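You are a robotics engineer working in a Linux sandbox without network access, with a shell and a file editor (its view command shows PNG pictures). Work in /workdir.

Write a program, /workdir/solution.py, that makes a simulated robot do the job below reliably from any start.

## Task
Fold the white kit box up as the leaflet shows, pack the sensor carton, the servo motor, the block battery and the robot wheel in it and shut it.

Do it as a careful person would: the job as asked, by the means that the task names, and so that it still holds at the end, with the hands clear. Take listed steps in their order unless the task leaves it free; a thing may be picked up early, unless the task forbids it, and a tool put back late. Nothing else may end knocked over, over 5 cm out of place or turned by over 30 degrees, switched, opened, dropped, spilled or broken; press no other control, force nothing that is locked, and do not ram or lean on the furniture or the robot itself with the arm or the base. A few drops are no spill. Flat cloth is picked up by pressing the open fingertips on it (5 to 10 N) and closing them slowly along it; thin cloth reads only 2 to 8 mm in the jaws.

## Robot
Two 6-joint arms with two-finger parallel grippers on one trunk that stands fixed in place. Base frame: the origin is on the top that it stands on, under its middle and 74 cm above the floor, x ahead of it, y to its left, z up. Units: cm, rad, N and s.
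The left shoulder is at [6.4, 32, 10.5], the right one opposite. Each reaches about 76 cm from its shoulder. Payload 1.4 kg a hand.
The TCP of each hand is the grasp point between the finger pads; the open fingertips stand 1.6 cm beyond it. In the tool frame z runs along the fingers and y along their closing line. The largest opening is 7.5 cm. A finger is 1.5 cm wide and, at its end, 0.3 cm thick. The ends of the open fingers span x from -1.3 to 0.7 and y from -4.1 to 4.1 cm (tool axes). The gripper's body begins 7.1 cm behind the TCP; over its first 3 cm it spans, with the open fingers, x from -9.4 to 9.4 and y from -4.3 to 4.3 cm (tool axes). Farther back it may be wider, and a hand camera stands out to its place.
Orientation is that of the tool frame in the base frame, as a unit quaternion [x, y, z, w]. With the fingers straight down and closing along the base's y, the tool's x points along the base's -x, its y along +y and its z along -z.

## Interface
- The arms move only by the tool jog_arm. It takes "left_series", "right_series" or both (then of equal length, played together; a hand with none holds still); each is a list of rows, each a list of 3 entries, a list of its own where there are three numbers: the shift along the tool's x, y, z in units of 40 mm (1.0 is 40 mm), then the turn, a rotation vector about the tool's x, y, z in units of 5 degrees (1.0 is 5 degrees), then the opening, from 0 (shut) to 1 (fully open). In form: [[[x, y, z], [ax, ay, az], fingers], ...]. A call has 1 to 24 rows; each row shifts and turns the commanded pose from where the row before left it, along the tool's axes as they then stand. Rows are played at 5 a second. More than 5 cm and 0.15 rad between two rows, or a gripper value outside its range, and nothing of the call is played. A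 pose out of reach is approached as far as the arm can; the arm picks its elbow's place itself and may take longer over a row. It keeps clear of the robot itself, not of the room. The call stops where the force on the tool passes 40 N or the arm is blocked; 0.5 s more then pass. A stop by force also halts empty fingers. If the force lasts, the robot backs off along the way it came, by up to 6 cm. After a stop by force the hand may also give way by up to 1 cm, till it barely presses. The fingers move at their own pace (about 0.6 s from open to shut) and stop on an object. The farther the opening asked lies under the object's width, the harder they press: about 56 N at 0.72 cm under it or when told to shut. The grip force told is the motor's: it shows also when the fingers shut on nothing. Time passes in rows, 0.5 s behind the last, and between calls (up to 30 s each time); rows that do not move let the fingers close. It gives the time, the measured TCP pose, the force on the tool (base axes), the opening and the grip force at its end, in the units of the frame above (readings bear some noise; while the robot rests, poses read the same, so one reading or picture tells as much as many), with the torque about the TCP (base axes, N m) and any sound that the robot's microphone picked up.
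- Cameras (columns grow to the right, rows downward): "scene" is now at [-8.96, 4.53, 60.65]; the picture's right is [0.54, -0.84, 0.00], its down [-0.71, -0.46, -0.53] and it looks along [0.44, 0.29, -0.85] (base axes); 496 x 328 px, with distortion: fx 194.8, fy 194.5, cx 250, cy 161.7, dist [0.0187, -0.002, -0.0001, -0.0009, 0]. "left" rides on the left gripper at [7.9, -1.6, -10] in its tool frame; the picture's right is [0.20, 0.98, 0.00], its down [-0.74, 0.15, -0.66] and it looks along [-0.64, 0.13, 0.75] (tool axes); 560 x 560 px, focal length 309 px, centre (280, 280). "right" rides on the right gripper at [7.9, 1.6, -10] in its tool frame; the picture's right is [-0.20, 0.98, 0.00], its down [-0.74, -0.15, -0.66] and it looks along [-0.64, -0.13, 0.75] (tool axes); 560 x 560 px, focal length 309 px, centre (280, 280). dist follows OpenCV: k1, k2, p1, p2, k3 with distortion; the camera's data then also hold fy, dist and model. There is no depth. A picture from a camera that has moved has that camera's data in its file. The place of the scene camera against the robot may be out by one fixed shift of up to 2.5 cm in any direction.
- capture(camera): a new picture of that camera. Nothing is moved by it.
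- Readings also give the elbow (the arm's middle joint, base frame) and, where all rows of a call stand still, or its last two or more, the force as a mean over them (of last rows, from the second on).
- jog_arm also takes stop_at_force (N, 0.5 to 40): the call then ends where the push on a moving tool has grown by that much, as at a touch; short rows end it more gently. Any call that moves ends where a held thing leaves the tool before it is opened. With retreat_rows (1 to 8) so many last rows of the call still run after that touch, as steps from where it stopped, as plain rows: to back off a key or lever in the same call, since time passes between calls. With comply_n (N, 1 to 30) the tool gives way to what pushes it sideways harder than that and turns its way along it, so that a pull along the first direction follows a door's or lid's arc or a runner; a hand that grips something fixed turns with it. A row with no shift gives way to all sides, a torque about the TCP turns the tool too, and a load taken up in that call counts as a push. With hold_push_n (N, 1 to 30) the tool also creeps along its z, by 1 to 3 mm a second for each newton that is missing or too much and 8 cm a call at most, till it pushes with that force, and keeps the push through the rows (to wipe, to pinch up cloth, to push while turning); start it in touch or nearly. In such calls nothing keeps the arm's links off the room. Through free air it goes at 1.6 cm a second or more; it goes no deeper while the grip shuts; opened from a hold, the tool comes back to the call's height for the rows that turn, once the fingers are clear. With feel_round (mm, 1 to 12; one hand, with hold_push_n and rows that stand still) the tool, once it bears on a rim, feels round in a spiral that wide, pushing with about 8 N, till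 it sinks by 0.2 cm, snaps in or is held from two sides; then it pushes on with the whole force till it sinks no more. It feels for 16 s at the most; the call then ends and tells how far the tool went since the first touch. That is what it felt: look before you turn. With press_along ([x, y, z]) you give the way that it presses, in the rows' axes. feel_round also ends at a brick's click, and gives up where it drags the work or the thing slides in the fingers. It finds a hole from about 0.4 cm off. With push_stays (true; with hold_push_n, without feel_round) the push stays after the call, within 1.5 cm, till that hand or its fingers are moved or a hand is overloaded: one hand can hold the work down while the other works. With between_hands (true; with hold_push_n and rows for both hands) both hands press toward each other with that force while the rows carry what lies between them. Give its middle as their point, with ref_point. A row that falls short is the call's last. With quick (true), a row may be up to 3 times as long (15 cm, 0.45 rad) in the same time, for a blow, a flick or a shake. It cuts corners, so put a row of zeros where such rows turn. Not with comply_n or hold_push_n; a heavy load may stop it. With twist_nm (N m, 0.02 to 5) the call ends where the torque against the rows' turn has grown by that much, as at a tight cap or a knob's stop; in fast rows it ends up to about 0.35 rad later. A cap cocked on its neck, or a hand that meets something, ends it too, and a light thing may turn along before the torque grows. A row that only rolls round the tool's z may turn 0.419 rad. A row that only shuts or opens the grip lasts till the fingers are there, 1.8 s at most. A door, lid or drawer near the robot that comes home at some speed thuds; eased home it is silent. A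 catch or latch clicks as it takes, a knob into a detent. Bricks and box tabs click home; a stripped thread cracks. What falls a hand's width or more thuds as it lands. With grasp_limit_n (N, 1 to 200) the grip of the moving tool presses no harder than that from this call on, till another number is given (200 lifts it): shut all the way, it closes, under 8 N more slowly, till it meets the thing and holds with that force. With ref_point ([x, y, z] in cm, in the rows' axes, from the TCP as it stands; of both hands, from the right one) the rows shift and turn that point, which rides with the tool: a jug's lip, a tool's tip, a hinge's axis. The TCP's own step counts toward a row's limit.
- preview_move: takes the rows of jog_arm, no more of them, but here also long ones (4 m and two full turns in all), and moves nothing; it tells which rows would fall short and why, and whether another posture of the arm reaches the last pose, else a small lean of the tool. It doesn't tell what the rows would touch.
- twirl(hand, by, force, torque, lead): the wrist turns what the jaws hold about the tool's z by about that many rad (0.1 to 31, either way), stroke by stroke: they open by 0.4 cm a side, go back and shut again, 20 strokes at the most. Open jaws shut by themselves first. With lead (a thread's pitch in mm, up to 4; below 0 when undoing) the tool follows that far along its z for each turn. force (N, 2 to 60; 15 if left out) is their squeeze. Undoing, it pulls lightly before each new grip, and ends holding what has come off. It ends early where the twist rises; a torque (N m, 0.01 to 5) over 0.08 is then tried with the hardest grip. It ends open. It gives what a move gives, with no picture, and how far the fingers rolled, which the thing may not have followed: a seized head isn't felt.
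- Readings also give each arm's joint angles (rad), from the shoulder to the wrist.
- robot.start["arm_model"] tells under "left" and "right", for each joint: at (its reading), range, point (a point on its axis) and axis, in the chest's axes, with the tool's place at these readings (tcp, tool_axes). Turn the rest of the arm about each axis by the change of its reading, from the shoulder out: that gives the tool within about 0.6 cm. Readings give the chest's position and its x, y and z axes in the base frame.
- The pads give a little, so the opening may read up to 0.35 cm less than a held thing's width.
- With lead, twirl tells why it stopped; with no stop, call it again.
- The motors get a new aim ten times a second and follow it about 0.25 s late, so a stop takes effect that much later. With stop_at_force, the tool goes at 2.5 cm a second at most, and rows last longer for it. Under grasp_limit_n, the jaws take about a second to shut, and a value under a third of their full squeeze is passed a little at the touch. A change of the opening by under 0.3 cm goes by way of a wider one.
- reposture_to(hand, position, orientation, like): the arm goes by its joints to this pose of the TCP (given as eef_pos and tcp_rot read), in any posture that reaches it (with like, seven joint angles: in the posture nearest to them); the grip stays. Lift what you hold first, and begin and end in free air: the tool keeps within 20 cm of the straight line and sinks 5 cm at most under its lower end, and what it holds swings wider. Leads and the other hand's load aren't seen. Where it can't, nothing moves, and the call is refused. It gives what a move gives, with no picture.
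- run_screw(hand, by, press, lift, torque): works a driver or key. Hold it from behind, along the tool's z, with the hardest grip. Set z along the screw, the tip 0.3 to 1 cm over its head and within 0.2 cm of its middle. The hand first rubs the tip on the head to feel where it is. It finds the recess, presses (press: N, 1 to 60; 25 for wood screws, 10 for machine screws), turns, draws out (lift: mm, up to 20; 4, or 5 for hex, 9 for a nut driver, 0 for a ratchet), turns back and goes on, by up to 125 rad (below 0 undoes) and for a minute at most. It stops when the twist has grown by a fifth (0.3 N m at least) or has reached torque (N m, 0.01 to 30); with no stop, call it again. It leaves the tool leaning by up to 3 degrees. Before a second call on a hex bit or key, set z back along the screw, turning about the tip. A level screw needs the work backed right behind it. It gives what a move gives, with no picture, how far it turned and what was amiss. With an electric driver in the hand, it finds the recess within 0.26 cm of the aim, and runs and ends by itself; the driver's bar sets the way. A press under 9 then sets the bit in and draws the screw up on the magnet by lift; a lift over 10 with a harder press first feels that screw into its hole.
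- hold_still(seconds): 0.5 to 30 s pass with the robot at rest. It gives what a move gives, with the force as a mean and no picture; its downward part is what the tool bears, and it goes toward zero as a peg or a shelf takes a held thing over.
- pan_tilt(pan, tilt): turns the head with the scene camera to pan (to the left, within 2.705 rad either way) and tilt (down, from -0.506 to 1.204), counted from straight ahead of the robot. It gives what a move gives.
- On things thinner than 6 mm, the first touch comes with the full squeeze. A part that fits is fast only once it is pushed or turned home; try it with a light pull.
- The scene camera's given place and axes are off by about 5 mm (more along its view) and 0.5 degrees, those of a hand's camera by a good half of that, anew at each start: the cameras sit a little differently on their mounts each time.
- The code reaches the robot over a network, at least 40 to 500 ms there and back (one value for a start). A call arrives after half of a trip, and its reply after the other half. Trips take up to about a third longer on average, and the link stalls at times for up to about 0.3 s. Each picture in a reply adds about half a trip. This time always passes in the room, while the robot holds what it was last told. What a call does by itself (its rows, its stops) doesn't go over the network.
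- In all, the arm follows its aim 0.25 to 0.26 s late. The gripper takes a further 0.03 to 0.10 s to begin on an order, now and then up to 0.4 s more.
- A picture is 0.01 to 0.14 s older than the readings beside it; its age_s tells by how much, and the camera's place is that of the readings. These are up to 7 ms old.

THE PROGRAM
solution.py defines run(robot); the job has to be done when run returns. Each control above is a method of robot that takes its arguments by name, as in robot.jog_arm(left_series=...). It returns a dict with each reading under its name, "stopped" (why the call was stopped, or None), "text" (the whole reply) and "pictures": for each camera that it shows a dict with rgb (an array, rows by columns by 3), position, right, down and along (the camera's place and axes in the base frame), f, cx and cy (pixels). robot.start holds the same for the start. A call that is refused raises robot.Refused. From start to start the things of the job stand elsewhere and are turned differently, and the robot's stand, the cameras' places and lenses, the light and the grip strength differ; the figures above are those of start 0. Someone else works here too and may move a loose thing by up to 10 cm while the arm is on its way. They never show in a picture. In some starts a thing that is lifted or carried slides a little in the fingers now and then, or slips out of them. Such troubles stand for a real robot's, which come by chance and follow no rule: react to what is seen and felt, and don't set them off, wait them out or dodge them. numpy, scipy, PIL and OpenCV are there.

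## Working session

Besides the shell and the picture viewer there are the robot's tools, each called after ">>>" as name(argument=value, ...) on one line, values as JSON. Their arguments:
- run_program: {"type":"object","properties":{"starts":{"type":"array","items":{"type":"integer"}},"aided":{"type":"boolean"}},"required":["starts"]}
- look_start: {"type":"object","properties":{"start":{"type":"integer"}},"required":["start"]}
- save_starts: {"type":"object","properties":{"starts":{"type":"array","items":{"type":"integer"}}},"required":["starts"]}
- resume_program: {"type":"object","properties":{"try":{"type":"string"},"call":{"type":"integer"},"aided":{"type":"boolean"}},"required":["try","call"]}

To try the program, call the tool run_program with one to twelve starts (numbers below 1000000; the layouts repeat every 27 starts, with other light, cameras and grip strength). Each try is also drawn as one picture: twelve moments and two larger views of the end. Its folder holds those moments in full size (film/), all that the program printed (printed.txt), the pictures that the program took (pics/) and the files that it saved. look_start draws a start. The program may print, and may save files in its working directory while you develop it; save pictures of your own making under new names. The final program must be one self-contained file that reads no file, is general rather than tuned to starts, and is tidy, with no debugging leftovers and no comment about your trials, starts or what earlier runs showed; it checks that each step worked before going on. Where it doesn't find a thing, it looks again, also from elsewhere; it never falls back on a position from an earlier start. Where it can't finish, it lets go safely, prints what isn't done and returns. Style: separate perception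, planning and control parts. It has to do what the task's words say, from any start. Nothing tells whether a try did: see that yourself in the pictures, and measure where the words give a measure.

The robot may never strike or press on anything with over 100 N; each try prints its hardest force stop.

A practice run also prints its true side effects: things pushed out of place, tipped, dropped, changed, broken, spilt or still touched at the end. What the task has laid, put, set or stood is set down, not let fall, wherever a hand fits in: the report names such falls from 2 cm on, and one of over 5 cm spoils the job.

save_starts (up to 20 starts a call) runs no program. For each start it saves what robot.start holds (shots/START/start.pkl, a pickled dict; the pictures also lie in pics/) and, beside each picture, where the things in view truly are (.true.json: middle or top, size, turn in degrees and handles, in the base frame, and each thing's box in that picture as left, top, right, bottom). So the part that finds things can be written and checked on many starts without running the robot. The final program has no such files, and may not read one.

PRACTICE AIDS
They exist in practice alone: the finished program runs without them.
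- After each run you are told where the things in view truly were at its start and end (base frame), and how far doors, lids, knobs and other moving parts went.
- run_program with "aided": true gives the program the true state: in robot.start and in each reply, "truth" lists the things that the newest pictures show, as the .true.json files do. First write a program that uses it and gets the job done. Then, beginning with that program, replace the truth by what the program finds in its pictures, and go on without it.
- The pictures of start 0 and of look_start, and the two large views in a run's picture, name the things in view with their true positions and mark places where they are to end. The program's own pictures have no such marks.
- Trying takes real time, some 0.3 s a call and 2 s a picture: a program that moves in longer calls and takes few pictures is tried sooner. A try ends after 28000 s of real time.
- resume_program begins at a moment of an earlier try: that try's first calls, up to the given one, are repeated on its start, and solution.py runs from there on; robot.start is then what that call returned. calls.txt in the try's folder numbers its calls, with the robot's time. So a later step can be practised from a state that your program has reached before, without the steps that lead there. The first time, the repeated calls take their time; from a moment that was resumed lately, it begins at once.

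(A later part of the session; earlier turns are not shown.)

```bash
cd /workdir; cat > /tmp/a.py <<'E'
import sys,re,glob; sys.path.insert(0,'/workdir/tools')
from selfcol import *
mast={}; mut={}; foot={}
for run in [r.split('/')[-1] for r in glob.glob('runs/04[01]_*')+glob.glob('runs/039_*')]:
    try: log,_=load(run)
    except Exception: continue
    Q={h:[] for h in HANDS}; O={h:[] for h in HANDS}
    for i,rows,msg,r,k,meas in cmd_paths(log):
        if msg or r['stopped']: continue
        for row in rows:
            for h in HANDS: Q[h].append(row[h][0]); O[h].append(row[h][1])
    B={h:arm_balls(h,np.array(Q[h]),np.array(O[h])) for h in HANDS}
    for h in HANDS:
        c,r=B[h]; m=np.linalg.norm(c[...,:2],axis=-1)-MAST_RADIUS-r
        f=np.hypot(np.linalg.norm(c[...,:2]-shoulder(OTHER[h])[:2],axis=-1),np.maximum(c[...,2]-10,0))-r
        for j,n in enumerate(NAMES):
            i=m[:,j].argmin(); mast[n]=min(mast.get(n,(99,)),(round(float(m[i,j]),1),tuple(c[i,j].round(0).tolist())))
            foot[n]=min(foot.get(n,99),round(float(f[:,j].min()),1))
    a,b=B['left'],B['right']; D=(np.linalg.norm(a[0][::2,:,None]-b[0][::2,None],axis=-1)-a[1][:,None]-b[1]).min(0)
    for u,n in enumerate(NAMES):
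        for v,m in enumerate(NAMES):
            key=tuple(sorted((n,m))); mut[key]=min(mut.get(key,99),round(float(D[u,v]),1))
print({k:v for k,v in mast.items() if v[0]<4}); print({k:v for k,v in foot.items() if v<12}); print(sorted([(v,*k) for k,v in mut.items() if v<2.0]))
E
python3 /tmp/a.py
```

```text
{'f3': (3.9, (8.0, 4.0, 4.0)), 'f6': (1.1, (6.0, -4.0, 11.0)), 'f7': (3.4, (8.0, -5.0, 10.0)), 'f8': (3.1, (8.0, 3.0, 8.0)), 'f9': (3.1, (8.0, 4.0, 7.0)), 'h0': (1.9, (8.0, -1.0, 19.0)), 'h1': (0.9, (5.0, -5.0, 11.0)), 'h3': (1.6, (7.0, 2.0, 11.0)), 'h4': (2.6, (7.0, -5.0, 6.0)), 'h5': (1.7, (6.0, 5.0, 10.0)), 'h6': (2.7, (10.0, -5.0, 14.0)), 'h7': (2.2, (9.0, 5.0, 18.0)), 'h9': (3.2, (7.0, 6.0, 27.0)), 'h10': (0.9, (6.0, -5.0, 18.0)), 'w0': (1.4, (9.0, -0.0, 17.0)), 'w1': (1.3, (10.0, -1.0, 22.0)), 'fa0': (1.0, (10.0, -0.0, 26.0)), 'fa1': (1.8, (10.0, -0.0, 28.0)), 'fa2': (0.5, (8.0, 0.0, 30.0)), 'fa3': (1.0, (8.0, 4.0, 28.0)), 'fa4': (1.5, (9.0, 2.0, 27.0)), 'fa5': (2.9, (9.0, 6.0, 25.0))}
{'f0': 10.9, 'f1': 11.2, 'f2': 9.9, 'f3': 11.4, 'f4': 9.9, 'f5': 8.8, 'f6': 5.6, 'f7': 8.0, 'f8': 9.9, 'f9': 11.9, 'h0': 6.7, 'h1': 6.8, 'h2': 9.6, 'h3': 9.3, 'h5': 11.9, 'h6': 8.9, 'h7': 11.8, 'h9': 11.5, 'h10': 8.9, 'w0': 7.3, 'w1': 11.6}
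[(-2.7, 'ua2', 'w0'), (-1.2, 'fa2', 'w0'), (-1.2, 'ua3', 'w0'), (-0.9, 'ua1', 'w0'), (-0.4, 'fa1', 'w0'), (-0.3, 'fa3', 'w0'), (-0.1, 'h1', 'w0'), (0.3, 'fa0', 'w0'), (0.5, 'f6', 'ua4'), (0.6, 'f6', 'ua3'), (0.6, 'ua0', 'w0'), (0.7, 'f6', 'w0'), (0.9, 'h0', 'ua3'), (1.0, 'w0', 'w1'), (1.2, 'h0', 'w0'), (1.3, 'h3', 'w0'), (1.4, 'f5', 'h10'), (1.4, 'f6', 'h10'), (1.5, 'h0', 'ua2'), (1.5, 'h0', 'ua4'), (1.5, 'h5', 'w0'), (1.7, 'f7', 'h10'), (1.7, 'h10', 'w0'), (1.8, 'fa4', 'w0'), (1.9, 'f6', 'h9')]
```

```bash
cd /workdir; for s in 4 5; do echo "#### $s"; python3 tools/brief.py 041_start$s | sed -E 's/ (S[+-]|[fb]e[+-])=(8[0-9]|9[0-3]|-?[0-9])\b//g' | cut -c1-230; done
```

```text
#### 4

EdgeLift side+ t67: [1.4 r 1 0 -3.5] |li S+=12 |le 
Overbend side+ t88: [2.6 l 0 28 0] |be S+=141 fe+=-13 be+=-13 |le fe+=-12 be+=-12
EdgeLift side- t138: [1.4 r -1 0 3.5] |li S-=13 |le 
Overbend side- t162: [2.0 r 135 28 15] |be S-=139 |le
move inner wall t216: <goal [ 26.   -22.   310.02] 3.0 19 t216> [1.3 r S+ 1 0] |sl  [25.5, -22.0, 0.2] 42.0 t0
EdgeLift inner wall t250: [0.3 r -1 0 -1.6] |li  |le 
move inner wall t271: <goal [ 26.   -32.   300.02] 3.1 18 t271> [1.3 r S+ 1 0] |sl IW=2 [25.7, -31.5, 0.2] 31.0 t0
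EdgeLift inner wall t298: [0.3 r -1 0 -1.6] |li WT=15 IW=31 |le WT=2 IW=9
EarFold front ear+ t318: [1.7 r 15 [-10.   0.] |be S+=76 fe+=172 |le
EarFold front ear- t348: [2.3 r 0 [5. 0.] |be fe-=171 |le
move back ear+ t380: <goal [ 24.   -10.   170.01] 4.3 0 t380> [1.3 r S+ -1 0] |sl [23.3, -9.6, 0.2] -99.0 t0
EarFold back ear+ t411: [2.3 r -15 [5. 0.] |be be+=172 |le
EarFold back ear- t437: [2.2 l -15 [-10.  15.] |be S-=74 be-=172 |le
Square side+ t466: [1.3 r S+ -1 0] |le
Square side- t493: [1.3 l S- -1 0] |le
move front wall t513: <goal [ 22.   -18.   100.01] 2.1 33 t513> [1.3 r S- 1 0] |sl  [21.7, -17.9, 0.2] -169.0 t0
FrontRoll front wall t550: [2.0 l 1 0 28 0] |be FW=90 WT=35 IW=117 |sh WT=56 IW=123 w0.82 <! right  row 8 (row 8: arm would meet other arm; short by 0.8 cm and 0.0 rad)> <BLOCKED right does not reach there t580  box [21.7, -17.9, 
FrontRoll front wall t589 FW=51 WT=29 IW=70: [2.0 l 1 0 28 0] |be FW=89 WT=24 IW=126 |sh FW=91 WT=47 w0.95 <! right  row 8 (row 8: arm would meet other arm; short by 0.5 cm and 0.0 rad)> <BLOCKED right does not reach there t616 WT
FrontRoll front wall t622 FW=52 WT=25 IW=74: [2.1 l 1 0 28 0] |be FW=78 WT=-9 BW=9 fe-=101 IW=128 |sh FW=80 WT=-12 fe+=95 IW=131 w3.38 |le FW=52 WT=2 BW=0 IW=74
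FrontRoll front wall t660: [2.1 l 1 0 28 0] |be FW=90 WT=22 IW=131 |sh WT=54 IW=124 w0.84 |ea  |ea  <! left  row 5 (row 5: arm would meet other arm; short by 0.2 cm and 0.087 rad)> <BLOCKED left does not reach there t706  box [20.
FrontRoll front wall t717 FW=52 WT=33 IW=76: [2.1 l 1 0 28 0] |be FW=88 WT=-6 fe-=104 IW=125 |sh FW=91 WT=-11 BW=3 fe+=95 IW=131 w2.49 |le FW=52 BW=0 IW=76
FrontRoll front wall t754: [2.1 l 1 0 28 0] |be FW=89 WT=22 IW=130 |sh WT=55 IW=124 w0.81 <! right  row 15 (row 15: arm would meet other arm; short by 0.4 cm and 0.052 rad)> <BLOCKED right does not reach there t802 WT=57 IW=122 bo
EdgeLift wing+ t811 FW=52 WT=31 IW=76: <! left  row 1 (row 1: arm would meet other arm; short by 3.5 cm and 0.14 rad)> <BLOCKED left does not reach there t813> <! right  row 1 (row 1: arm would meet other arm; short by 0.5 cm and 
EdgeLift wing+ t818: [0.5 r -1 -5 1.6] |li W+=3 |le 
EdgeLift wing+ t846: [0.5 r -1 -10 1.6] |li W+=46 |le W+=18
EdgeLift wing- t870: [1.5 r 1 0 0] |li W-=42 |le W-=16
EdgeLift flap t895: [1.0 r -1 -5 3.5] |li FL=7 |le 
EdgeLift flap t926: [1.0 r -1 -5 3.5] |li FL=47 |le FL=20
move wing+ t958: <goal [ 14.    -6.   150.01] 3.9 5 t958> [1.3 r S- 1 0] |sl  [13.4, -6.1, 0.2] -119.0 t0
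Overbend wing+ t996: [2.4 r 135 28 0] |be W+=169 |le W+=102
Overbend wing- t1047: [2.4 l 0 28 -15] |be W-=172 |le W-=103
Overbend flap t1097: [1.9 r 135 18 30] |be  |le FL=104
LidLift back wall t1141: [1.1 r -1 5 -55] |be BW=55 LID=-3 W-=102 |le BW=18
move back wall t1173: <goal None 0.0 59 t1173> <STOP Failed('there is no place on table where hands reach it') [('guard', 2119), ('fold_stage', 1926), ('attem>
#### 5

EdgeLift side+ t71: [0.8 r 1 5 -3.5] |li |le 
EdgeLift side+ t92: [1.1 r 1 0 -3.5] |li S+=38 |le S+=14
Overbend side+ t112: [2.6 l 0 28 0] |be S+=138 |le
EdgeLift side- t161: [1.2 r -1 0 0] |li S-=41 |le S-=15
Overbend side- t189: [2.5 r 135 28 0] |be S-=139 |le
move inner wall t246: <goal [ 16.    -6.   340.03] 2.8 22 t246> [1.3 l S+ 1 0] |sl  [16.6, -6.5, 0.2] 71.0 t0
EdgeLift inner wall t277: [0.9 r -1 5 -1.6] |li WT=9 IW=38 |le WT=1 IW=15
EarFold front ear+ t305: [2.1 l -15 [ 5. 15.] |be S+=72 fe+=172 LOOKFAIL |le
EarFold front ear- t329: [1.5 r 0 [ 5. 15.] |be S-=72 fe-=172 |le
move back ear+ t362: <goal [ 24.    -8.   170.01] 4.3 0 t362> [1.3 r S- 1 0] |sl [23.6, -8.5, 0.2] -102.0 t0
EarFold back ear+ t404: [2.4 r 0 [5. 0.] |be S+=76 be+=172 |le
EarFold back ear- t434: [2.1 l -15 [-10.  15.] |be S-=75 be-=172 |le
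Square side+ t463: [1.3 r S+ -1 0] |le
Square side- t493: [1.3 l S- -1 0] |le
move front wall t514: <goal [ 22.   -16.   100.01] 2.0 34 t514> [1.3 r S- 1 0] |sl  [21.4, -16.3, 0.2] -171.0 t0
FrontRoll front wall t552: [2.3 l 1 2 28 0] |be FW=92 WT=15 IW=85 fe+=109 fe-=115 |sh WT=1 IW=103 fe+=106 fe-=111 w2.00 |le FW=51 WT=4 IW=55
FrontRoll front wall t588: [2.0 l 1 0 28 0] |be FW=90 WT=16 IW=136 |sh WT=48 IW=127 w1.00 |ea  |ea |ro  w0.87 |ea  |ea WT=57 IW=123 |ro w0.81 |ea WT=57 IW=122 |ea  |ro BW=2 w0.80 |le FW=52 WT=33 IW=72
FrontRoll front wall t720: [1.5 l 1 0 28 0] |be FW=88 WT=29 IW=119 |sh FW=91 WT=55 IW=124 w0.81 |ea WT=56 IW=123 |ea  |ro w0.81 |ea WT=55 IW=124 |ea  |ro  w0.81 |ea WT=55 IW=124 |ea  |ro  w0.82 |le FW=52 WT=32 IW=73
FrontRoll front wall t841: [1.5 l 1 0 28 0] |be FW=81 WT=-6 IW=128 BW=6 fe+=98 fe-=98 |sh FW=83 w3.12 |le FW=52 IW=73 BW=0
FrontRoll front wall t880: [1.5 l 1 0 28 0] |be FW=90 WT=30 IW=128 |sh WT=54 IW=124 w0.86 |ea WT=56 IW=123 |ea  |ro  w0.85 |ea WT=56 IW=124 |ea  |ro  w0.83 |ea WT=56 IW=123 |ea |ro BW=2 w0.84 |le FW=52 WT=32 IW=74 BW=-0
FrontRoll front wall t998: [1.5 l 1 0 28 0] |be FW=91 WT=-4 IW=118 fe+=96 fe-=112 |sh WT=-6 IW=120 w3.04 |le FW=52 IW=74 fe-=110
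move front wall t1036: <goal [ 22.   -20.   100.01] 2.3 30 t1036> [1.3 r S- 1 0] |sl  [22.1, -19.9, 0.2] -171.0 t0
FrontRoll front wall t1078: [2.0 l 1 0 28 0] |be FW=89 WT=30 IW=120 |sh FW=91 WT=52 IW=125 w0.85 |ea WT=56 |ea IW=123 |ro  w0.85 |ea WT=70 IW=110 |ea WT=78 IW=103 <! heard click, click> |ro WT=87 IW=94 w0.90 |le IW=92
EdgeLift wing- t1174: [1.4 r 1 0 -1.6] |li W-=42 |le W-=16
EdgeLift flap t1205: [0.5 r -1 -10 3.5] |li FL=18 |le 
move wing+ t1234: <goal [ 12.    -4.   150.01] 4.2 2 t1234> [1.3 r S- 1 0] |sl  [12.6, -3.5, 0.2] -122.0 t0
EdgeLift wing+ t1266: [0.1 r 1 5 1.6] |li W+=2 |le 
EdgeLift wing+ t1291: [0.1 r 1 5 1.6] |li W+=49 |le W+=20
Overbend wing+ t1315: [2.3 r 135 18 0] |be W+=172 |le W+=103
Overbend wing- t1365: [2.3 l 45 28 0] |be W-=172 |le W-=103
Overbend flap t1417: [2.2 r 180 18 15] |be  |le FL=104
LidLift back wall t1467: [1.4 r -1 -10 -55] |be BW=48 LID=4 |le BW=15 LID=-1
move back wall t1505: <goal [ 26.   -18.   230.02] 0.9 8 t1505> [1.3 r S- -1 0] |sl  [25.7, -18.7, 0.2] -41.0 t0
LidSwing back wall t1545: LOOKFAIL [1.4 l 0 0 42 -18] |be BW=90 LID=16 |le BW=46
pack servo motor: [-0.2 l 0 -15 90] |ta  w4.06 <BLOCKED no free way for left arm t1605> <STOP Blocked('no free way for left arm') [('guard', 2119), ('attempt', 1910), ('survey', 1642), ('go_to', 1688>
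pack servo motor: [-0.2 l 0 -15 90] |ta  w4.10 <BLOCKED no free way for left arm t1618> <STOP Blocked('no free way for left arm') [('guard', 2119), ('attempt', 1910), ('survey', 1642), ('go_to', 1688>
pack servo motor: [-0.2 l 0 -15 90] |ta  w4.07 <BLOCKED no free way for left arm t1631> <STOP Blocked('no free way for left arm') [('guard', 2119), ('attempt', 1910), ('survey', 1642), ('go_to', 1688>
pack servo motor: [-0.2 l 0 -15 90] |ta  w4.03 <BLOCKED no free way for left arm t1643> <STOP Blocked('no free way for left arm') [('guard', 2119), ('attempt', 1910), ('survey', 1642), ('go_to', 1688>
pack robot wheel: [0.3 r 60 -30 120] |ta  w4.64 <BLOCKED no free way for right arm t1663> <STOP Blocked('no free way for right arm') [('guard', 2119), ('attempt', 1910), ('survey', 1642), ('go_to', 168>
pack robot wheel: [0.5 r 120 -30 60] |ta  w4.61 <BLOCKED no free way for right arm t1678> <STOP Blocked('no free way for right arm') [('guard', 2119), ('attempt', 1910), ('survey', 1642), ('go_to', 168>
pack robot wheel: [0.2 r 120 -30 60] |ta  w4.61 <BLOCKED no free way for right arm t1692> <STOP Blocked('no free way for right arm') [('guard', 2119), ('attempt', 1910), ('survey', 1642), ('go_to', 168>
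pack robot wheel: [0.5 r 120 -30 60] |ta  w4.61 <BLOCKED no free way for right arm t1706> <STOP Blocked('no free way for right arm') [('guard', 2119), ('attempt', 1910), ('survey', 1642), ('go_to', 168>
pack sensor carton: <BLOCKED no free way for right arm t1706> LOOKFAIL
pack sensor carton: <BLOCKED no free way for right arm t1706> LOOKFAIL
pack sensor carton: <BLOCKED no free way for right arm t1706> LOOKFAIL
pack sensor carton: <BLOCKED no free way for right arm t1706> LOOKFAIL
pack block battery: [0.6 r 90 -15 90] |ta  w4.54 <BLOCKED no free way for right arm t1722> <STOP Blocked('no free way for right arm') [('guard', 2119), ('attempt', 1910), ('survey', 1642), ('go_to', 168>
pack block battery: [1.0 r 90 -15 90] |ta  w4.55 <BLOCKED no free way for right arm t1735> <STOP Blocked('no free way for right arm') [('guard', 2119), ('attempt', 1910), ('survey', 1642), ('go_to', 168>
pack block battery: [1.0 r 90 -15 90] |ta  w4.57 <BLOCKED no free way for right arm t1748> <STOP Blocked('no free way for right arm') [('guard', 2119), ('attempt', 1910), ('survey', 1642), ('go_to', 168>
pack block battery: [1.0 r 90 -15 90] |ta  w4.54 <BLOCKED no free way for right arm t1761> <STOP Blocked('no free way for right arm') [('guard', 2119), ('attempt', 1910), ('survey', 1642), ('go_to', 168>
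```

```bash
cd /workdir; for s in 6 10 12 23; do echo "#### $s"; python3 tools/brief.py 041_start$s | sed -E 's/ (S[+-]|[fb]e[+-])=(8[0-9]|9[0-3]|-?[0-9])\b//g' | grep -v -E "^(Square|pack|EarFold.*\|le *$|Overbend.*\|le *$)" | cut -c1-200 | awk '{k=substr($0,1,14); if(k==p && c++>5) next; if(k!=p)c=0; p=k; print}'; done
```

```text
#### 6

EdgeLift side+ t68: [1.5 r 1 0 0] |li S+=40 |le S+=15
EdgeLift side- t140: [1.5 r -1 0 0] <BLOCKED  row 1 (right): force on tool passed its limit at 40 N (t t155  box [25.7, -12.5, 0.2] 101.0 t0>
EdgeLift side- t160: [1.5 r -1 0 0] <BLOCKED  row 1 (right): force on tool passed its limit at 40 N (t t173  box [25.7, -12.8, 0.2] 101.0 t0>
EdgeLift side- t178: [1.5 r -1 0 0] <BLOCKED  row 1 (right): force on tool passed its limit at 40 N (t t190  box [25.8, -13.1, 0.2] 101.0 t0>
EdgeLift side- t195: [1.5 r -1 0 0] |li S-=39 |le S-=14
move inner wall t271: <goal [ 30.     0.   190.01] 3.8 7 t271> [1.3 r S+ 1 0] |sl [31.1, -5.4, 0.2] -121.0 t0 [1.3 l S- -1 0] |sl  [30.4, -0.3, 0.2] -81.0 t0
EdgeLift inner wall t328: [1.0 l -1 5 -1.6] |li WT=11 IW=38 |le WT=1 IW=13
EarFold front ear+ t350: [1.5 r -15 [ 20. -15.] |be FW=-2 S+=97 fe+=30 |le FW=-0 fe+=14
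move front ear- t469: <goal [26.   -6.   80.01] 3.8 7 t469> [0.9 l S+ -1 15] |sl [26.4, -6.5, 0.2] 169.0 t0
FrontRoll front wall t574: [1.4 l -1 0 28 15] |be FW=89 WT=29 IW=114 |sh FW=91 WT=53 IW=124 w0.87 |ea WT=70 IW=110 <! heard click, click> |ea WT=80 IW=100 |le WT=79
EdgeLift wing- t640: [1.1 r -1 -5 0] |li  |le 
EdgeLift wing- t668: [1.1 r -1 -5 0] |li W-=2 |le 
EdgeLift wing- t692: [1.1 r -1 -5 0] |li W-=49 |le W-=20
Overbend wing- t714: <! left  row 6 (row 6: arm would meet robot's body; short by 1.8 cm and 0.052 rad)> <BLOCKED left does not reach there t727> <! left  row 1 (row 1: arm would meet robot's body; sh
Overbend wing- t729: <! left  row 5 (row 5: arm would meet robot's body; short by 0.8 cm and 0.0 rad)> <BLOCKED left does not reach there t735> <! left  row 1 (row 1: arm would meet robot's body; shor
Overbend wing- t738: <! left  row 5 (row 5: arm would meet robot's body; short by 0.7 cm and 0.0 rad)> <BLOCKED left does not reach there t743> <! left  row 1 (row 1: arm would meet robot's body; shor
Overbend wing- t747: <! left  row 5 (row 5: arm would meet robot's body; short by 0.6 cm and 0.0 rad)> <BLOCKED left does not reach there t752> <! left  row 1 (row 1: arm would meet robot's body; shor
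Overbend wing- t755: <! left  row 5 (row 5: arm would meet robot's body; short by 0.8 cm and 0.0 rad)> <BLOCKED left does not reach there t760> <! left  row 1 (row 1: arm would meet robot's body; shor
Overbend wing- t763: <! left  row 5 (row 5: arm would meet robot's body; short by 0.4 cm and 0.0 rad)> <BLOCKED left does not reach there t768> <! left  row 1 (row 1: arm would meet robot's body; shor
Overbend wing- t771: <! left  row 5 (row 5: arm would meet robot's body; short by 0.9 cm and 0.0 rad)> <BLOCKED left does not reach there t776> <! left  row 1 (row 1: arm would meet robot's body; shor
LidLift back wall t814: [2.4 r -1 -40 -55] |be  LOOKFAIL |le 
LidLift back wall t840: [2.4 r -1 -40 -55] |be  |le 
LidLift back wall t858: [2.4 r -1 -40 -55] |be W-=15 LOOKFAIL |le 
LidLift back wall t875: [2.4 r -1 -40 -55] |be W-=16 |le 
LidLift back wall t893: [2.4 r -1 -40 -55] |be W-=16 LOOKFAIL |le 
LidLift back wall t910: [2.4 r -1 -40 -55] |be W-=16 LOOKFAIL |le 
LidLift back wall t928: [2.4 r -1 -40 -55] |be  |le 
#### 10

EdgeLift side+ t71: [1.5 r 1 0 0] |li S+=36 |le S+=15
EdgeLift side- t146: [1.5 r -1 0 0] |li S-=12 |le 
move inner wall t230: <goal [24. -6. 30.] 3.3 15 t230> [1.3 r S+ 1 0] |sl [24.6, -6.1, 0.2] 121.0 t0
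EdgeLift inner wall t270: [0.9 l 1 -5 1.6] |li WT=11 IW=35 |le WT=1 IW=12
move back ear+ t361: <goal [ 24.     0.   170.01] 4.4 0 t361> [1.3 r S+ 1 0] |sl [24.6, -0.3, 0.2] -101.0 t0
EarFold back ear- t431: <BLOCKED no free way for left arm t436>
move front wall t530: <goal [ 26.   -18.    90.01] 2.1 33 t530> [1.3 r S- 1 0] |sl  [26.4, -18.0, 0.2] -180.0 t0
FrontRoll front wall t569: [1.7 l 1 2 20 15] |be FW=90 WT=33 IW=120 |sh WT=55 IW=123 w0.86 |ea WT=54 IW=124 |ea  |ro w0.85 |ea WT=55 IW=123 <BLOCKED  row 2 (right): force on tool passed its limit at 4
FrontRoll front wall t657 FW=52 WT=33 IW=73: LOOKFAIL [1.6 l -1 2 28 0] |be FW=80 WT=-6 IW=123 BW=6 fe+=108 fe-=98 |sh FW=82 WT=-8 w3.14 LOOKFAIL |le FW=52 IW=73 BW=0
FrontRoll front wall t687: LOOKFAIL [1.6 l -1 2 28 0] |be FW=89 WT=25 IW=127 |sh WT=53 IW=125 w0.87 |ea  |ea  |ro  w0.84 |ea  |ea  |ro  w0.82 |ea  |ea  |ro  w0.79 |le FW=52 WT=32 IW=74
FrontRoll front wall t822: [1.9 l 1 2 28 15] |be FW=78 WT=-6 IW=125 BW=7 fe+=101 fe-=100 |sh FW=81 WT=-8 IW=127 w3.26 |le FW=52 IW=74 BW=0
FrontRoll front wall t860: [1.8 l -1 0 28 0] |be FW=90 WT=30 IW=129 |sh WT=56 IW=123 w0.81 |ea WT=56 IW=123 <BLOCKED  row 2 (right): force on tool passed its limit at 45 N (t t921> LOOKFAIL
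FrontRoll front wall t927 WT=58 IW=121: LOOKFAIL [2.2 l -1 0 28 15] |be |sh  w0.00 LOOKFAIL |le 
FrontRoll front wall t964: LOOKFAIL [2.1 l -1 0 20 15] |be  |sh  w0.06 LOOKFAIL |le 
EdgeLift wing- t1017: LOOKFAIL [1.0 r 1 5 -1.6] |li  LOOKFAIL |le 
EdgeLift wing- t1048: LOOKFAIL [1.0 r 1 5 -1.6] |li  LOOKFAIL |le 
EdgeLift wing- t1074: LOOKFAIL [1.0 r 1 5 -1.6] |li  LOOKFAIL |le 
EdgeLift wing- t1098: LOOKFAIL [1.0 r 1 5 -1.6] |li  LOOKFAIL |le 
EdgeLift wing- t1125: LOOKFAIL [1.0 r 1 5 -1.6] |li  LOOKFAIL |le 
EdgeLift wing- t1151: LOOKFAIL [1.0 r 1 5 -1.6] |li  LOOKFAIL |le 
EdgeLift wing- t1176: LOOKFAIL [1.0 r 1 5 -1.6] |li  LOOKFAIL |le 
#### 12

EdgeLift side+ t73: [1.1 r 1 5 0] |li |le 
EdgeLift side+ t96: [1.2 r 1 0 -3.5] |li S+=38 |le S+=13
EdgeLift side- t166: [1.4 r -1 0 3.5] |li S-=13 |le 
move inner wall t251: <goal [ 30.    -4.   180.01] 3.9 5 t251> [0.6 r S+ -1 -15] |sl  [30.1, -4.5, 0.2] -91.0 t0
EdgeLift inner wall t295: [0.7 r 1 -5 1.6] |li WT=15 IW=31 |le WT=1 IW=9
move front wall t490: <goal [ 20.   -14.   110.01] 1.9 36 t490> [1.3 r S- -1 0] |sl  [20.4, -14.6, 0.2] -160.0 t0
FrontRoll front wall t529: [1.3 l 1 -2 28 -15] |be FW=90 WT=31 IW=117 |sh WT=55 IW=124 w0.83 |ea WT=56 |ea  |ro IW=123 w0.81 |ea WT=56 IW=122 |ea  |ro  w0.84 |ea WT=57 IW=122 |ea  |ro  w0.86 |le FW=52
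FrontRoll front wall t651: [1.5 l -1 -2 20 -15] |be FW=80 WT=-6 BW=4 fe+=98 IW=127 fe-=99 |sh FW=83 WT=-8 fe+=96 IW=129 w3.00 |le FW=52 WT=11 BW=0 IW=75
move front wall t688: <goal [ 20.   -18.   110.01] 2.2 31 t688> [1.3 r S- 1 0] |sl  [20.1, -18.2, 0.2] -161.0 t0
FrontRoll front wall t724: [2.0 l -1 0 28 0] |be FW=89 WT=21 IW=124 |sh WT=52 w0.85 |ea WT=54 IW=124 |ea  <! left  row 5 (row 5: arm would meet other arm; short by 0.1 cm and 0.052 rad)> <BLOCKED left
FrontRoll front wall t789 FW=52 WT=32 IW=76: LOOKFAIL [1.7 l -1 0 28 0] |be FW=69 WT=-2 BW=12 fe+=107 IW=121 fe-=107 |sh  w3.98 <! left  row 1 (row 1: arm can't take that pose from this posture; short
move front wall t829 FW=51 WT=2 BW=26 S-=55 be-=68 IW=-29: <goal [ 26.   -18.    90.01] 1.1 47 t829> <STOP Failed('hands do not reach it') [('attempt', 1906), ('make_room', 1790), ('slide', 1763), ('b
move wing+ t851 FW=54 S-=49 be-=64 IW=-39: <goal None 0.0 59 t851> <STOP Failed('there is no place on table where hands reach it') [('guard', 2119), ('fold_stage', 1926), ('attem>
#### 23

EdgeLift side+ t78: [1.5 r 1 0 0] |li |le 
EdgeLift side+ t101: [1.5 r 1 0 0] |li S+=38 |le S+=13
EdgeLift side- t180: [1.4 r -1 0 3.5] |li |le 
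EdgeLift side- t206: [1.4 r -1 0 3.5] |li |le 
EdgeLift side- t230: [1.4 r -1 0 3.5] |li S-=40 |le S-=16
move inner wall t309: <goal [ 16.    -6.   340.03] 2.9 21 t309> [1.3 l S+ 1 0] |sl be-=-48 [16.2, -5.9, 0.2] 70.0 t0
EdgeLift inner wall t340: [1.0 r -1 5 -1.6] |li  |le 
EdgeLift inner wall t369: [1.0 r -1 5 -1.6] |li WT=15 IW=28 |le WT=1 IW=8
move back ear+ t454: <goal [ 26.   -12.   210.02] 4.1 3 t454> [1.1 r S- 1 0] |sl  [30.4, -13.2, 0.2] -110.0 t0 [1.3 r S+ -1 0] |sl [26.2, -11.9, 0.2] -60.0 t0
EarFold back ear+ t517: [2.2 r 0 [-10.   0.] |be S+=79 be+=172 |le S+=77
move front wall t636: <goal [ 26.   -26.    90.01] 2.3 29 t636> [1.3 r S- -1 0] |sl [26.0, -25.5, 0.2] -180.0 t0
FrontRoll front wall t673: [2.2 l 1 2 28 15] |be FW=89 WT=29 IW=105 |sh WT=33 IW=115 w1.61 LOOKFAIL |le FW=36 IW=46
FrontRoll front wall t713: LOOKFAIL [2.2 l 1 2 28 15] |be FW=16 WT=15 fe+=157 IW=71 |sh fe+=152 w0.02 LOOKFAIL |le
FrontRoll front wall t742: LOOKFAIL [2.2 l 1 2 28 15] |be fe+=153 IW=78 |sh fe+=147 w0.00 LOOKFAIL |le
FrontRoll front wall t776: LOOKFAIL [2.2 l 1 2 28 15] |be FW=14 fe+=152 IW=82 |sh fe+=146 w0.00 |le
FrontRoll front wall t808: [1.4 l -1 0 28 30] |be FW=24 WT=21 IW=154 |sh FW=36 WT=16 fe+=94 IW=147 fe-=94 w4.44 |le IW=88
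FrontRoll front wall t846: [1.4 l -1 0 28 30] |be WT=21 IW=154 |sh FW=35 WT=14 IW=150 w4.40 |le IW=90
FrontRoll front wall t870: [1.4 l -1 0 28 30] |be FW=57 WT=26 IW=151 |sh FW=89 WT=25 fe+=109 IW=155 fe-=110 w0.51 |le FW=42 S+=78 S-=79 IW=92
EdgeLift wing+ t924 FW=43: [1.4 r -1 0 1.6] |li W+=11 |le 
EdgeLift wing- t959: [0.8 r 1 5 -1.6] |li W-=3 |le 
EdgeLift wing- t986: [0.8 r 1 5 -1.6] |li W-=15 |le 
EdgeLift flap t1013: [1.5 r -1 0 0] |li FL=4 |le 
EdgeLift flap t1043: [1.5 r -1 0 0] |li FL=13 |le 
move wing+ t1070: <goal [ 16.    -6.   150.01] 4.2 3 t1070> [1.3 r S- 1 0] |sl  [16.4, -6.0, 0.2] -119.0 t0
Overbend wing+ t1110: [2.5 r 135 28 0] <BLOCKED  row 3 (right): force on tool passed its limit at 40 N (t t1133  box [16.4, -6.1, 0.2] -119.0 t0>
Overbend wing+ t1141: [2.5 r 135 28 0] <BLOCKED  row 3 (right): force on tool passed its limit at 40 N (t t1161  box [16.3, -6.1, 0.2] -120.0 t0>
Overbend wing+ t1169: [2.5 r 135 28 0] <BLOCKED  row 3 (right): force on tool passed its limit at 40 N (t t1189  box [16.2, -6.2, 0.2] -120.0 t0>
Overbend wing+ t1197: [2.5 r 135 28 0] <BLOCKED  row 3 (right): force on tool passed its limit at 40 N (t t1218>
Overbend wing+ t1228: [2.5 r 135 28 0] <BLOCKED  row 3 (right): force on tool passed its limit at 40 N (t t1248  box [16.1, -6.3, 0.2] -120.0 t0>
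Overbend wing+ t1258: [2.5 r 135 28 0] |be W+=172 |le W+=103
Overbend wing- t1304: [2.4 l 0 28 -15] |be  |le W-=103
Overbend flap t1363: [1.9 r 135 18 30] |be  |le FL=104
LidLift back wall t1408: [1.6 r -1 5 -55] |be BW=53 |le BW=18
move back wall t1443: <goal [ 24.   -12.   270.02] 1.3 4 t1443> [1.3 r S+ -1 0] |sl FW=39 [24.3, -12.2, 0.2] 0.0 t0
LidSwing back wall t1484: [2.0 l 0 0 42 0] |be BW=91 LID=12 be-=95 |le BW=46
```

```bash
cd /workdir; cat > tools/latch.py <<'E'
import sys; sys.path.insert(0,'/workdir/tools')
from lib import *
def go(run,t0,t1):
    log,states=load(run); print('###',run)
    for i,(n,k,r) in enumerate(log):
        if n!='jog_arm' or not t0<=r['time']<=t1: continue
        E=estimate_at(states,i); o=''
        for h in HANDS:
            q=inverse(h,np.array(r[h+'_eef_pos']),Rotation.from_quat(r[h+'_tcp_rot']).as_matrix())[0]; p,R=E.true_pose(h,q); w=r[h+'_gripper_width']
            pt=np.array([-1.2,0,.95]) if w<.3 else fingertip(0,0); P=(p+R@pt-E.origin)@E.heading; B=E.heading.T@R
            if P[2]>7: continue
            o+=' %s%s%s F%s'%(h[0],'*' if h+'_series' in k else ' ',P.round(2),(np.array(r[h+'_ft_force'])@E.heading).round(0))
            o+=' edge%s'%(B@unit([3.3,0,3.05])).round(2) if w<.3 else ' z%s w%.2f'%(B[:,2].round(2),w)
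        T={t['name'][14:]:t.get('now') for t in r.get('truth',[])}
        if o.count('[')>4: print('%.0f'%r['time'],o.replace('  ',' '),[T.get(x) for x in FRONT_PARTS],r.get('heard') or '')
a=sys.argv[1:]
for j in range(0,len(a),3): go(a[j],float(a[j+1]),float(a[j+2]))
E
python3 tools/latch.py 041_start6 603 630 041_start12 560 590 041_start5 1110 1175 | cut -c1-190
```

```text
### 041_start6
604  l [6.34 0.26 2.83] F[2. 2. 4.] z[ 0.  -0.26 -0.97] w0.78 r*[-5.11 -0.67 5.94] F[ 0. -1. -2.] edge[ 0.8  0.35 -0.49] [90.6, 56.1, 122.7] 
618  l [ 6.17 -0.18 2.5 ] F[-1. -0. 1.] z[-0.  -0.65 -0.76] w0.83 r*[ 6.38 -10.7  6.89] F[-3. 6. 0.] edge[0.71 0.7 0.04] [90.6, 56.6, 122.6] 
620  l [ 6.17 -0.18 2.5 ] F[-1. 1. 1.] z[-0.  -0.65 -0.76] w0.83 r*[ 6.45 -6.58 5.76] F[ 2. -4. -1.] edge[0.71 0.7 0.04] [90.6, 56.7, 122.5] 
620  l [ 6.17 -0.17 2.5 ] F[-1. -1. 0.] z[-0.  -0.65 -0.76] w0.83 r*[ 6.21 -6.67 5.88] F[-0. 1. -1.] edge[0.71 0.7 0.04] [90.6, 56.7, 122.5] 
621  l [ 6.17 -0.17 2.5 ] F[-0. -1. 1.] z[-0.  -0.65 -0.76] w0.83 r*[ 6.2 -6.69 6. ] F[ 0. 1. -2.] edge[0.71 0.71 0.04] [90.6, 56.8, 122.4] 
622  l [ 6.17 -0.17 2.5 ] F[-1. -1. 1.] z[-0.  -0.65 -0.76] w0.83 r*[ 6.21 -6.69 6.01] F[ 0. 0. -1.] edge[0.71 0.71 0.04] [90.6, 56.8, 122.4] 
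623  l [ 6.17 -0.17 2.5 ] F[-1. -1. 0.] z[-0.  -0.65 -0.76] w0.83 r*[ 6.23 -6.74 5.24] F[-0. 0. 2.] edge[0.71 0.7 0.04] [90.6, 56.9, 122.3] 
624  l [ 6.17 -0.16 2.49] F[-1. -1. 0.] z[-0.  -0.65 -0.76] w0.83 r*[ 6.1 -6.8  4.93] F[ 1. 2. 13.] edge[0.71 0.71 0.02] [90.6, 57.0, 122.2] 
625  l [ 6.16 -0.15 2.45] F[-1. -2. 0.] z[-0.  -0.65 -0.76] w0.83 r*[ 6.01 -6.82 4.73] F[ 2. 3. 24.] edge[0.71 0.71 0.02] [90.6, 57.2, 122.1] 
627  l*[ 6.13 -0.16 2.52] F[-1. -2. -0.] z[-0.  -0.66 -0.75] w0.83 r [ 5.83 -6.65 4.53] F[ 5. 0. 22.] edge[0.71 0.71 0.03] [90.0, 70.4, 109.7] 
628  l [ 6.14 -0.16 2.52] F[-2. -2. -1.] z[-0.01 -0.66 -0.75] w0.83 r*[ 5.78 -6.64 4.36] F[ 5. 0. 28.] edge[0.71 0.7 0.03] [90.0, 70.5, 109.6] 
### 041_start12
561  l [ 6.51 -2.15 2.43] F[ 2. -0. -0.] z[-0.  0.26 -0.96] w0.82 r*[-5.18 -0.45 6.39] F[ 1. -0. -3.] edge[ 0.79 0.36 -0.49] [90.6, 57.2, 122.1] 
571  l [ 6.41 -2.12 2.61] F[ 0. -1. 1.] z[-0.01 -0.26 -0.97] w0.80 r*[ 6.01 -10.21  6.67] F[-1. -3. -0.] edge[ 1.  -0.01 0.04] [90.6, 57.1, 122.1] 
572  l [ 6.52 -1.65 2.6 ] F[1. 1. 0.] z[-0.  -0.26 -0.97] w0.80 r*[ 5.96 -7.47 6.06] F[-3. -6. 0.] edge[ 1.  -0.01 0.04] [90.6, 57.3, 121.9] 
573  l [ 6.53 -1.64 2.6 ] F[2. 2. 2.] z[-0.  -0.26 -0.97] w0.80 r*[ 5.98 -7.38 5.99] F[-2. -4. 2.] edge[ 1.  -0.01 0.04] [90.6, 57.4, 121.8] 
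574  l [ 6.53 -1.64 2.6 ] F[3. 1. 2.] z[-0.  -0.26 -0.97] w0.80 r*[ 5.99 -7.37 5.95] F[-1. -2. 2.] edge[ 1.  -0.01 0.04] [90.6, 57.5, 121.8] 
575  l [ 6.54 -1.63 2.6 ] F[2. 2. 1.] z[-0.  -0.26 -0.97] w0.80 r*[ 5.98 -7.39 5.98] F[-1. -0. -1.] edge[ 1.  -0.01 0.04] [90.6, 57.5, 121.7] 
576  l [ 6.53 -1.63 2.6 ] F[2. 1. 2.] z[ 0.  -0.26 -0.97] w0.80 r*[ 5.98 -7.36 5.29] F[-0. -3. 3.] edge[ 1.  -0.01 0.04] [90.6, 57.6, 121.6] 
577  l [ 6.52 -1.62 2.6 ] F[2. 1. 2.] z[ 0.  -0.26 -0.97] w0.80 r*[ 5.68 -7.4  4.65] F[ 5. -2. 16.] edge[ 1.  -0.01 -0. ] [90.6, 57.6, 121.6] 
578  l [ 6.5 -1.62 2.59] F[3. 0. 1.] z[-0.  -0.26 -0.97] w0.80 r*[ 5.6 -7.3  4.19] F[ 6. -4. 25.] edge[ 1.  -0.01 -0.02] [90.6, 57.7, 121.6] 
580  l*[ 6.47 -1.65 2.64] F[0. 0. 0.] z[-0.  -0.26 -0.97] w0.80 r [ 5.58 -7.29 4.19] F[ 6. -2. 25.] edge[ 1.  -0.01 -0.02] [90.7, 56.1, 122.8] 
581  l [ 6.48 -1.65 2.63] F[1. 1. 1.] z[-0.  -0.26 -0.97] w0.80 r*[ 5.5 -7.28 4.05] F[ 5. -2. 29.] edge[ 1.  -0.  -0.03] [90.6, 57.1, 122.1] 
583  l*[ 6.49 -1.63 2.63] F[2. 1. 0.] z[-0.  -0.26 -0.97] w0.84 r [ 5.49 -7.28 4.05] F[ 6. -1. 30.] edge[ 1.  -0.  -0.03] [90.7, 56.0, 122.9] 
587  l*[ 6.3 -1.65 2.37] F[-2. 1. 1.] z[-0.04 -0.25 -0.97] w0.81 r [ 5.41 -7.1  4.02] F[ 6. 0. 29.] edge[ 1.  0.  -0.03] [90.6, 55.9, 123.0] 
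590  l [ 6.5 -1.55 2.4 ] F[-2. 1. 1.] z[-0.03 -0.25 -0.97] w0.80 r*[ 5.9 -10.12  6.64] F[2. 3. 0.] edge[ 1.  -0.01 0.03] [90.6, 58.7, 120.6] 
### 041_start5
1120  l [6.42 0.01 2.62] F[-2. 0. 3.] z[-0.  -0.27 -0.96] w0.81 r*[ 5.92 -9.12 6.45] F[-0. 1. 1.] edge[ 1.  -0.01 0.02] [90.6, 56.8, 122.4] 
1121  l [6.54 0.61 2.58] F[-1. 2. 3.] z[ 0.  -0.27 -0.96] w0.81 r*[ 5.75 -6.83 5.97] F[-2. -8. 2.] edge[ 1.  -0.01 0.02] [90.6, 57.2, 122.1] 
1122  l [6.54 0.61 2.58] F[-1. 1. 4.] z[ 0.  -0.27 -0.96] w0.81 r*[ 5.77 -6.76 5.96] F[-3. -4. 5.] edge[ 1.  -0.  0.02] [90.6, 57.2, 122.0] 
1123  l [6.54 0.62 2.58] F[-1. 2. 4.] z[ 0.  -0.27 -0.96] w0.82 r*[ 5.77 -6.76 5.97] F[-3. -4. 6.] edge[ 1.  -0.  0.02] [90.6, 57.3, 122.0] 
1124  l [6.54 0.62 2.58] F[0. 2. 3.] z[ 0.  -0.27 -0.96] w0.82 r*[ 5.77 -6.76 5.97] F[-2. -2. 6.] edge[ 1.  -0.  0.02] [90.6, 57.3, 121.9] 
1124  l [6.54 0.62 2.58] F[-1. 2. 4.] z[ 0.  -0.27 -0.96] w0.82 r*[ 5.78 -6.82 5.94] F[-3. -4. 13.] edge[ 1.  -0.01 0.02] [90.6, 57.4, 121.9] 
1126  l [6.54 0.62 2.58] F[-0. 3. 4.] z[ 0.  -0.27 -0.96] w0.82 r*[ 5.34 -6.98 4.69] F[ 0. -4. 19.] edge[ 1.  -0.01 -0.01] [90.6, 57.5, 121.7] 
1127  l [6.54 0.62 2.57] F[-1. 2. 3.] z[ 0.  -0.27 -0.96] w0.82 r*[ 5.22 -6.97 4.49] F[ 3. -2. 26.] edge[ 1.  -0.01 -0.02] [90.6, 57.6, 121.7] 
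1129  l*[6.55 0.54 2.47] F[0. 0. 2.] z[ 0.  -0.27 -0.96] w0.82 r [ 5.21 -6.87 4.49] F[ 1. -2. 28.] edge[ 1.  -0.01 -0.02] [90.7, 55.9, 123.1] 
1130  l [6.55 0.54 2.46] F[1. 2. 3.] z[ 0.  -0.27 -0.96] w0.82 r*[ 5.18 -6.86 4.33] F[ 2. -5. 32.] edge[ 1.  -0.01 -0.02] [90.6, 56.6, 122.6] 
1132  l*[6.55 0.53 2.42] F[1. 1. 1.] z[ 0.01 -0.27 -0.96] w0.82 r [ 5.18 -6.85 4.34] F[ 0. -0. 31.] edge[ 1.  -0.01 -0.02] [90.7, 55.7, 123.4] 
1136  l*[6.71 0.57 2.46] F[-3. 0. 3.] z[-0.06 -0.26 -0.96] w0.85 r [ 5.18 -6.81 4.32] F[ 1. -1. 31.] edge[ 1.  -0.03 -0.03] [90.6, 55.7, 123.0] 
1139  l [6.64 0.34 2.52] F[-3. 0. 0.] z[-0.07 -0.27 -0.96] w0.81 r*[ 6.04 -9.28 6.57] F[0. 2. 0.] edge[ 1.  -0.01 0.02] [90.6, 59.0, 120.4] 
1147  l [6.67 0.34 2.48] F[-2. 1. -0.] z[-0.07 -0.27 -0.96] w0.81 r*[ 5.87 -8.98 6.3 ] F[-1. -2. 1.] edge[ 1.  -0.01 0.02] [90.6, 59.1, 120.3] 
1148  l [6.7 0.78 2.46] F[-2. 1. 3.] z[-0.06 -0.27 -0.96] w0.82 r*[ 5.7 -6.32 6.12] F[-0. -4. 3.] edge[ 1.  -0.01 0.02] [90.6, 58.4, 120.9] 
1149  l [6.71 0.78 2.46] F[-2. 2. 1.] z[-0.06 -0.27 -0.96] w0.81 r*[ 5.82 -5.91 5.93] F[ 0. -1. 2.] edge[ 1.  -0.01 0.03] [90.6, 58.7, 120.6] 
1150  l [6.71 0.79 2.46] F[-1. 2. 3.] z[-0.06 -0.27 -0.96] w0.81 r*[ 5.83 -5.92 5.9 ] F[-2. -2. 3.] edge[ 1.  -0.01 0.03] [90.6, 58.8, 120.6] 
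1151  l [6.71 0.79 2.46] F[-3. 2. 1.] z[-0.06 -0.27 -0.96] w0.81 r*[ 5.83 -5.92 5.9 ] F[-1. -2. 1.] edge[ 1.  -0.01 0.03] [90.6, 58.8, 120.5] 
1152  l [6.76 0.81 2.46] F[-2. 2. 2.] z[-0.06 -0.27 -0.96] w0.82 r*[ 5.85 -5.93 5.45] F[-1. 0. 6.] edge[ 1.  -0.01 0.03] [90.6, 58.3, 121.0] 
1153  l [6.79 0.81 2.43] F[-3. 2. 2.] z[-0.06 -0.27 -0.96] w0.82 r*[ 5.66 -6.03 4.99] F[ 0. -2. 16.] edge[ 1.  -0.01 0.01] [90.6, 57.9, 121.4] 
1154  l [6.8 0.81 2.43] F[-4. 1. 2.] z[-0.06 -0.27 -0.96] w0.82 r*[ 5.52 -6.11 4.87] F[ 2. -2. 26.] edge[ 1.  -0.02 0. ] [90.6, 58.0, 121.3] 
1156  l*[6.65 0.76 2.34] F[-1. 2. 2.] z[-0.07 -0.26 -0.96] w0.90 r [ 5.44 -6.08 4.75] F[-1. -1. 28.] edge[ 1.  -0.02 0. ] [89.9, 69.9, 110.2] 
1157  l [6.67 0.75 2.33] F[-2. 1. 1.] z[-0.06 -0.27 -0.96] w0.89 r*[ 5.46 -6.06 4.6 ] F[-0. 1. 31.] edge[ 1.  -0.02 -0. ] [89.9, 70.0, 110.1] 
1159  l*[6.67 0.75 2.33] F[-4. 2. 1.] z[-0.06 -0.27 -0.96] w0.90 r [ 5.4 -6.08 4.61] F[ 2. -0. 30.] edge[ 1.  -0.02 -0.01] [89.6, 77.7, 102.7] 
1163  l*[6.38 0.58 1.85] F[-5. -1. -0.] z[-0.07 -0.26 -0.96] w0.90 r [ 5.36 -5.86 4.5 ] F[ 4. 2. 30.] edge[ 1.  -0.01 -0.02] [89.5, 86.7, 93.9] click, click
1166  l [6.57 0.52 1.86] F[-2. 0. -0.] z[-0.06 -0.27 -0.96] w0.87 r*[ 6.1 -9.1  6.33] F[ 0. 3. -0.] edge[ 1.  -0.01 0.02] [89.5, 88.7, 91.9] 
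```

```bash
cd /workdir; cat > /tmp/a.py <<'E'
import sys,re,glob; sys.path.insert(0,'/workdir/tools')
from selfcol import *
for run,ts in (('041_start12',(571,572,575)),('041_start5',(1120,1121,1124,1148,1151)),('041_start6',(620,623))):
    log,st=load(run)
    for t in ts:
        i=min((i for i,(n,k,r) in enumerate(log) if n=='jog_arm'),key=lambda i:abs(log[i][2]['time']-t)); r=log[i][2]; E=estimate_at(st,i); B={}; T={}
        for h in HANDS:
            q=inverse(h,np.array(r[h+'_eef_pos']),Rotation.from_quat(r[h+'_tcp_rot']).as_matrix())[0]; T[h]=E.true_pose(h,q); B[h]=arm_balls(h,inverse(h,*T[h])[0],r[h+'_gripper_width'])
        a,b=B['left'],B['right']; D=np.linalg.norm(a[0][:,None]-b[0],axis=2)-a[1][:,None]-b[1]
        o=[np.unravel_index(k,D.shape) for k in np.argsort(D.ravel())[:3]]
        print(run,i,t,' '.join('%s/%s %.1f'%(NAMES[u],NAMES[v],D[u,v]) for u,v in o),'| r ball in l tool',((b[0][o[0][1]]-T['left'][0])@T['left'][1]).round(1),'l ball in r tool',((a[0][o[0][0]]-T['right'][0])@T['right'][1]).round(1))
E
python3 /tmp/a.py; ls runs/041_start5/film; ls runs/041_start5/pics | wc -l
```

```text
041_start12 258 571 w0/ua2 2.0 w0/ua1 3.3 w0/ua3 3.5 | r ball in l tool [ -8.8  16.  -18.7] l ball in r tool [ -3.7 -22.2  -5.7]
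041_start12 259 572 w0/ua2 2.5 w0/ua3 3.5 w0/ua1 4.0 | r ball in l tool [ -9.2  16.2 -19.4] l ball in r tool [ -1.6 -20.1  -7.4]
041_start12 262 575 w0/ua2 2.5 w0/ua3 3.5 w0/ua1 4.1 | r ball in l tool [ -9.1  16.2 -19.5] l ball in r tool [ -1.5 -20.1  -7.5]
041_start5 498 1120 w0/ua2 -0.5 w0/ua3 1.0 w0/ua1 1.5 | r ball in l tool [ -6.6  13.8 -18.5] l ball in r tool [ -3.5 -22.2  -6.3]
041_start5 499 1121 w0/ua2 -0.1 w0/ua3 0.9 w0/ua1 2.2 | r ball in l tool [ -6.7  14.  -19.2] l ball in r tool [ -1.2 -20.3  -8.2]
041_start5 502 1124 w0/ua2 -0.1 w0/ua3 0.9 w0/ua1 2.2 | r ball in l tool [ -6.7  13.9 -19.2] l ball in r tool [ -1.2 -20.3  -8.2]
041_start5 513 1148 w0/ua2 1.2 w0/ua3 2.3 w0/ua1 3.1 | r ball in l tool [ -6.   15.7 -18.3] l ball in r tool [ -0.1 -20.2  -7. ]
041_start5 516 1151 w0/ua2 1.2 w0/ua3 2.2 w0/ua1 3.1 | r ball in l tool [ -5.9  15.7 -18.3] l ball in r tool [ -0.3 -20.1  -6.9]
041_start6 311 620 f5/f0 4.3 f5/f0 4.4 f5/f0 4.6 | r ball in l tool [-6.8  0.9  2.2] l ball in r tool [ 4.5 -3.7  1.9]
041_start6 315 623 f5/f0 4.7 f2/f0 4.8 f5/f0 4.8 | r ball in l tool [-6.6  0.7  2.7] l ball in r tool [ 5.1 -3.6  1.6]
00_0s.png
01_19s.png
02_74s.png
03_189s.png
04_307s.png
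05_466s.png
06_642s.png
07_795s.png
08_990s.png
09_1321s.png
10_1554s.png
11_1761s.png
224
```

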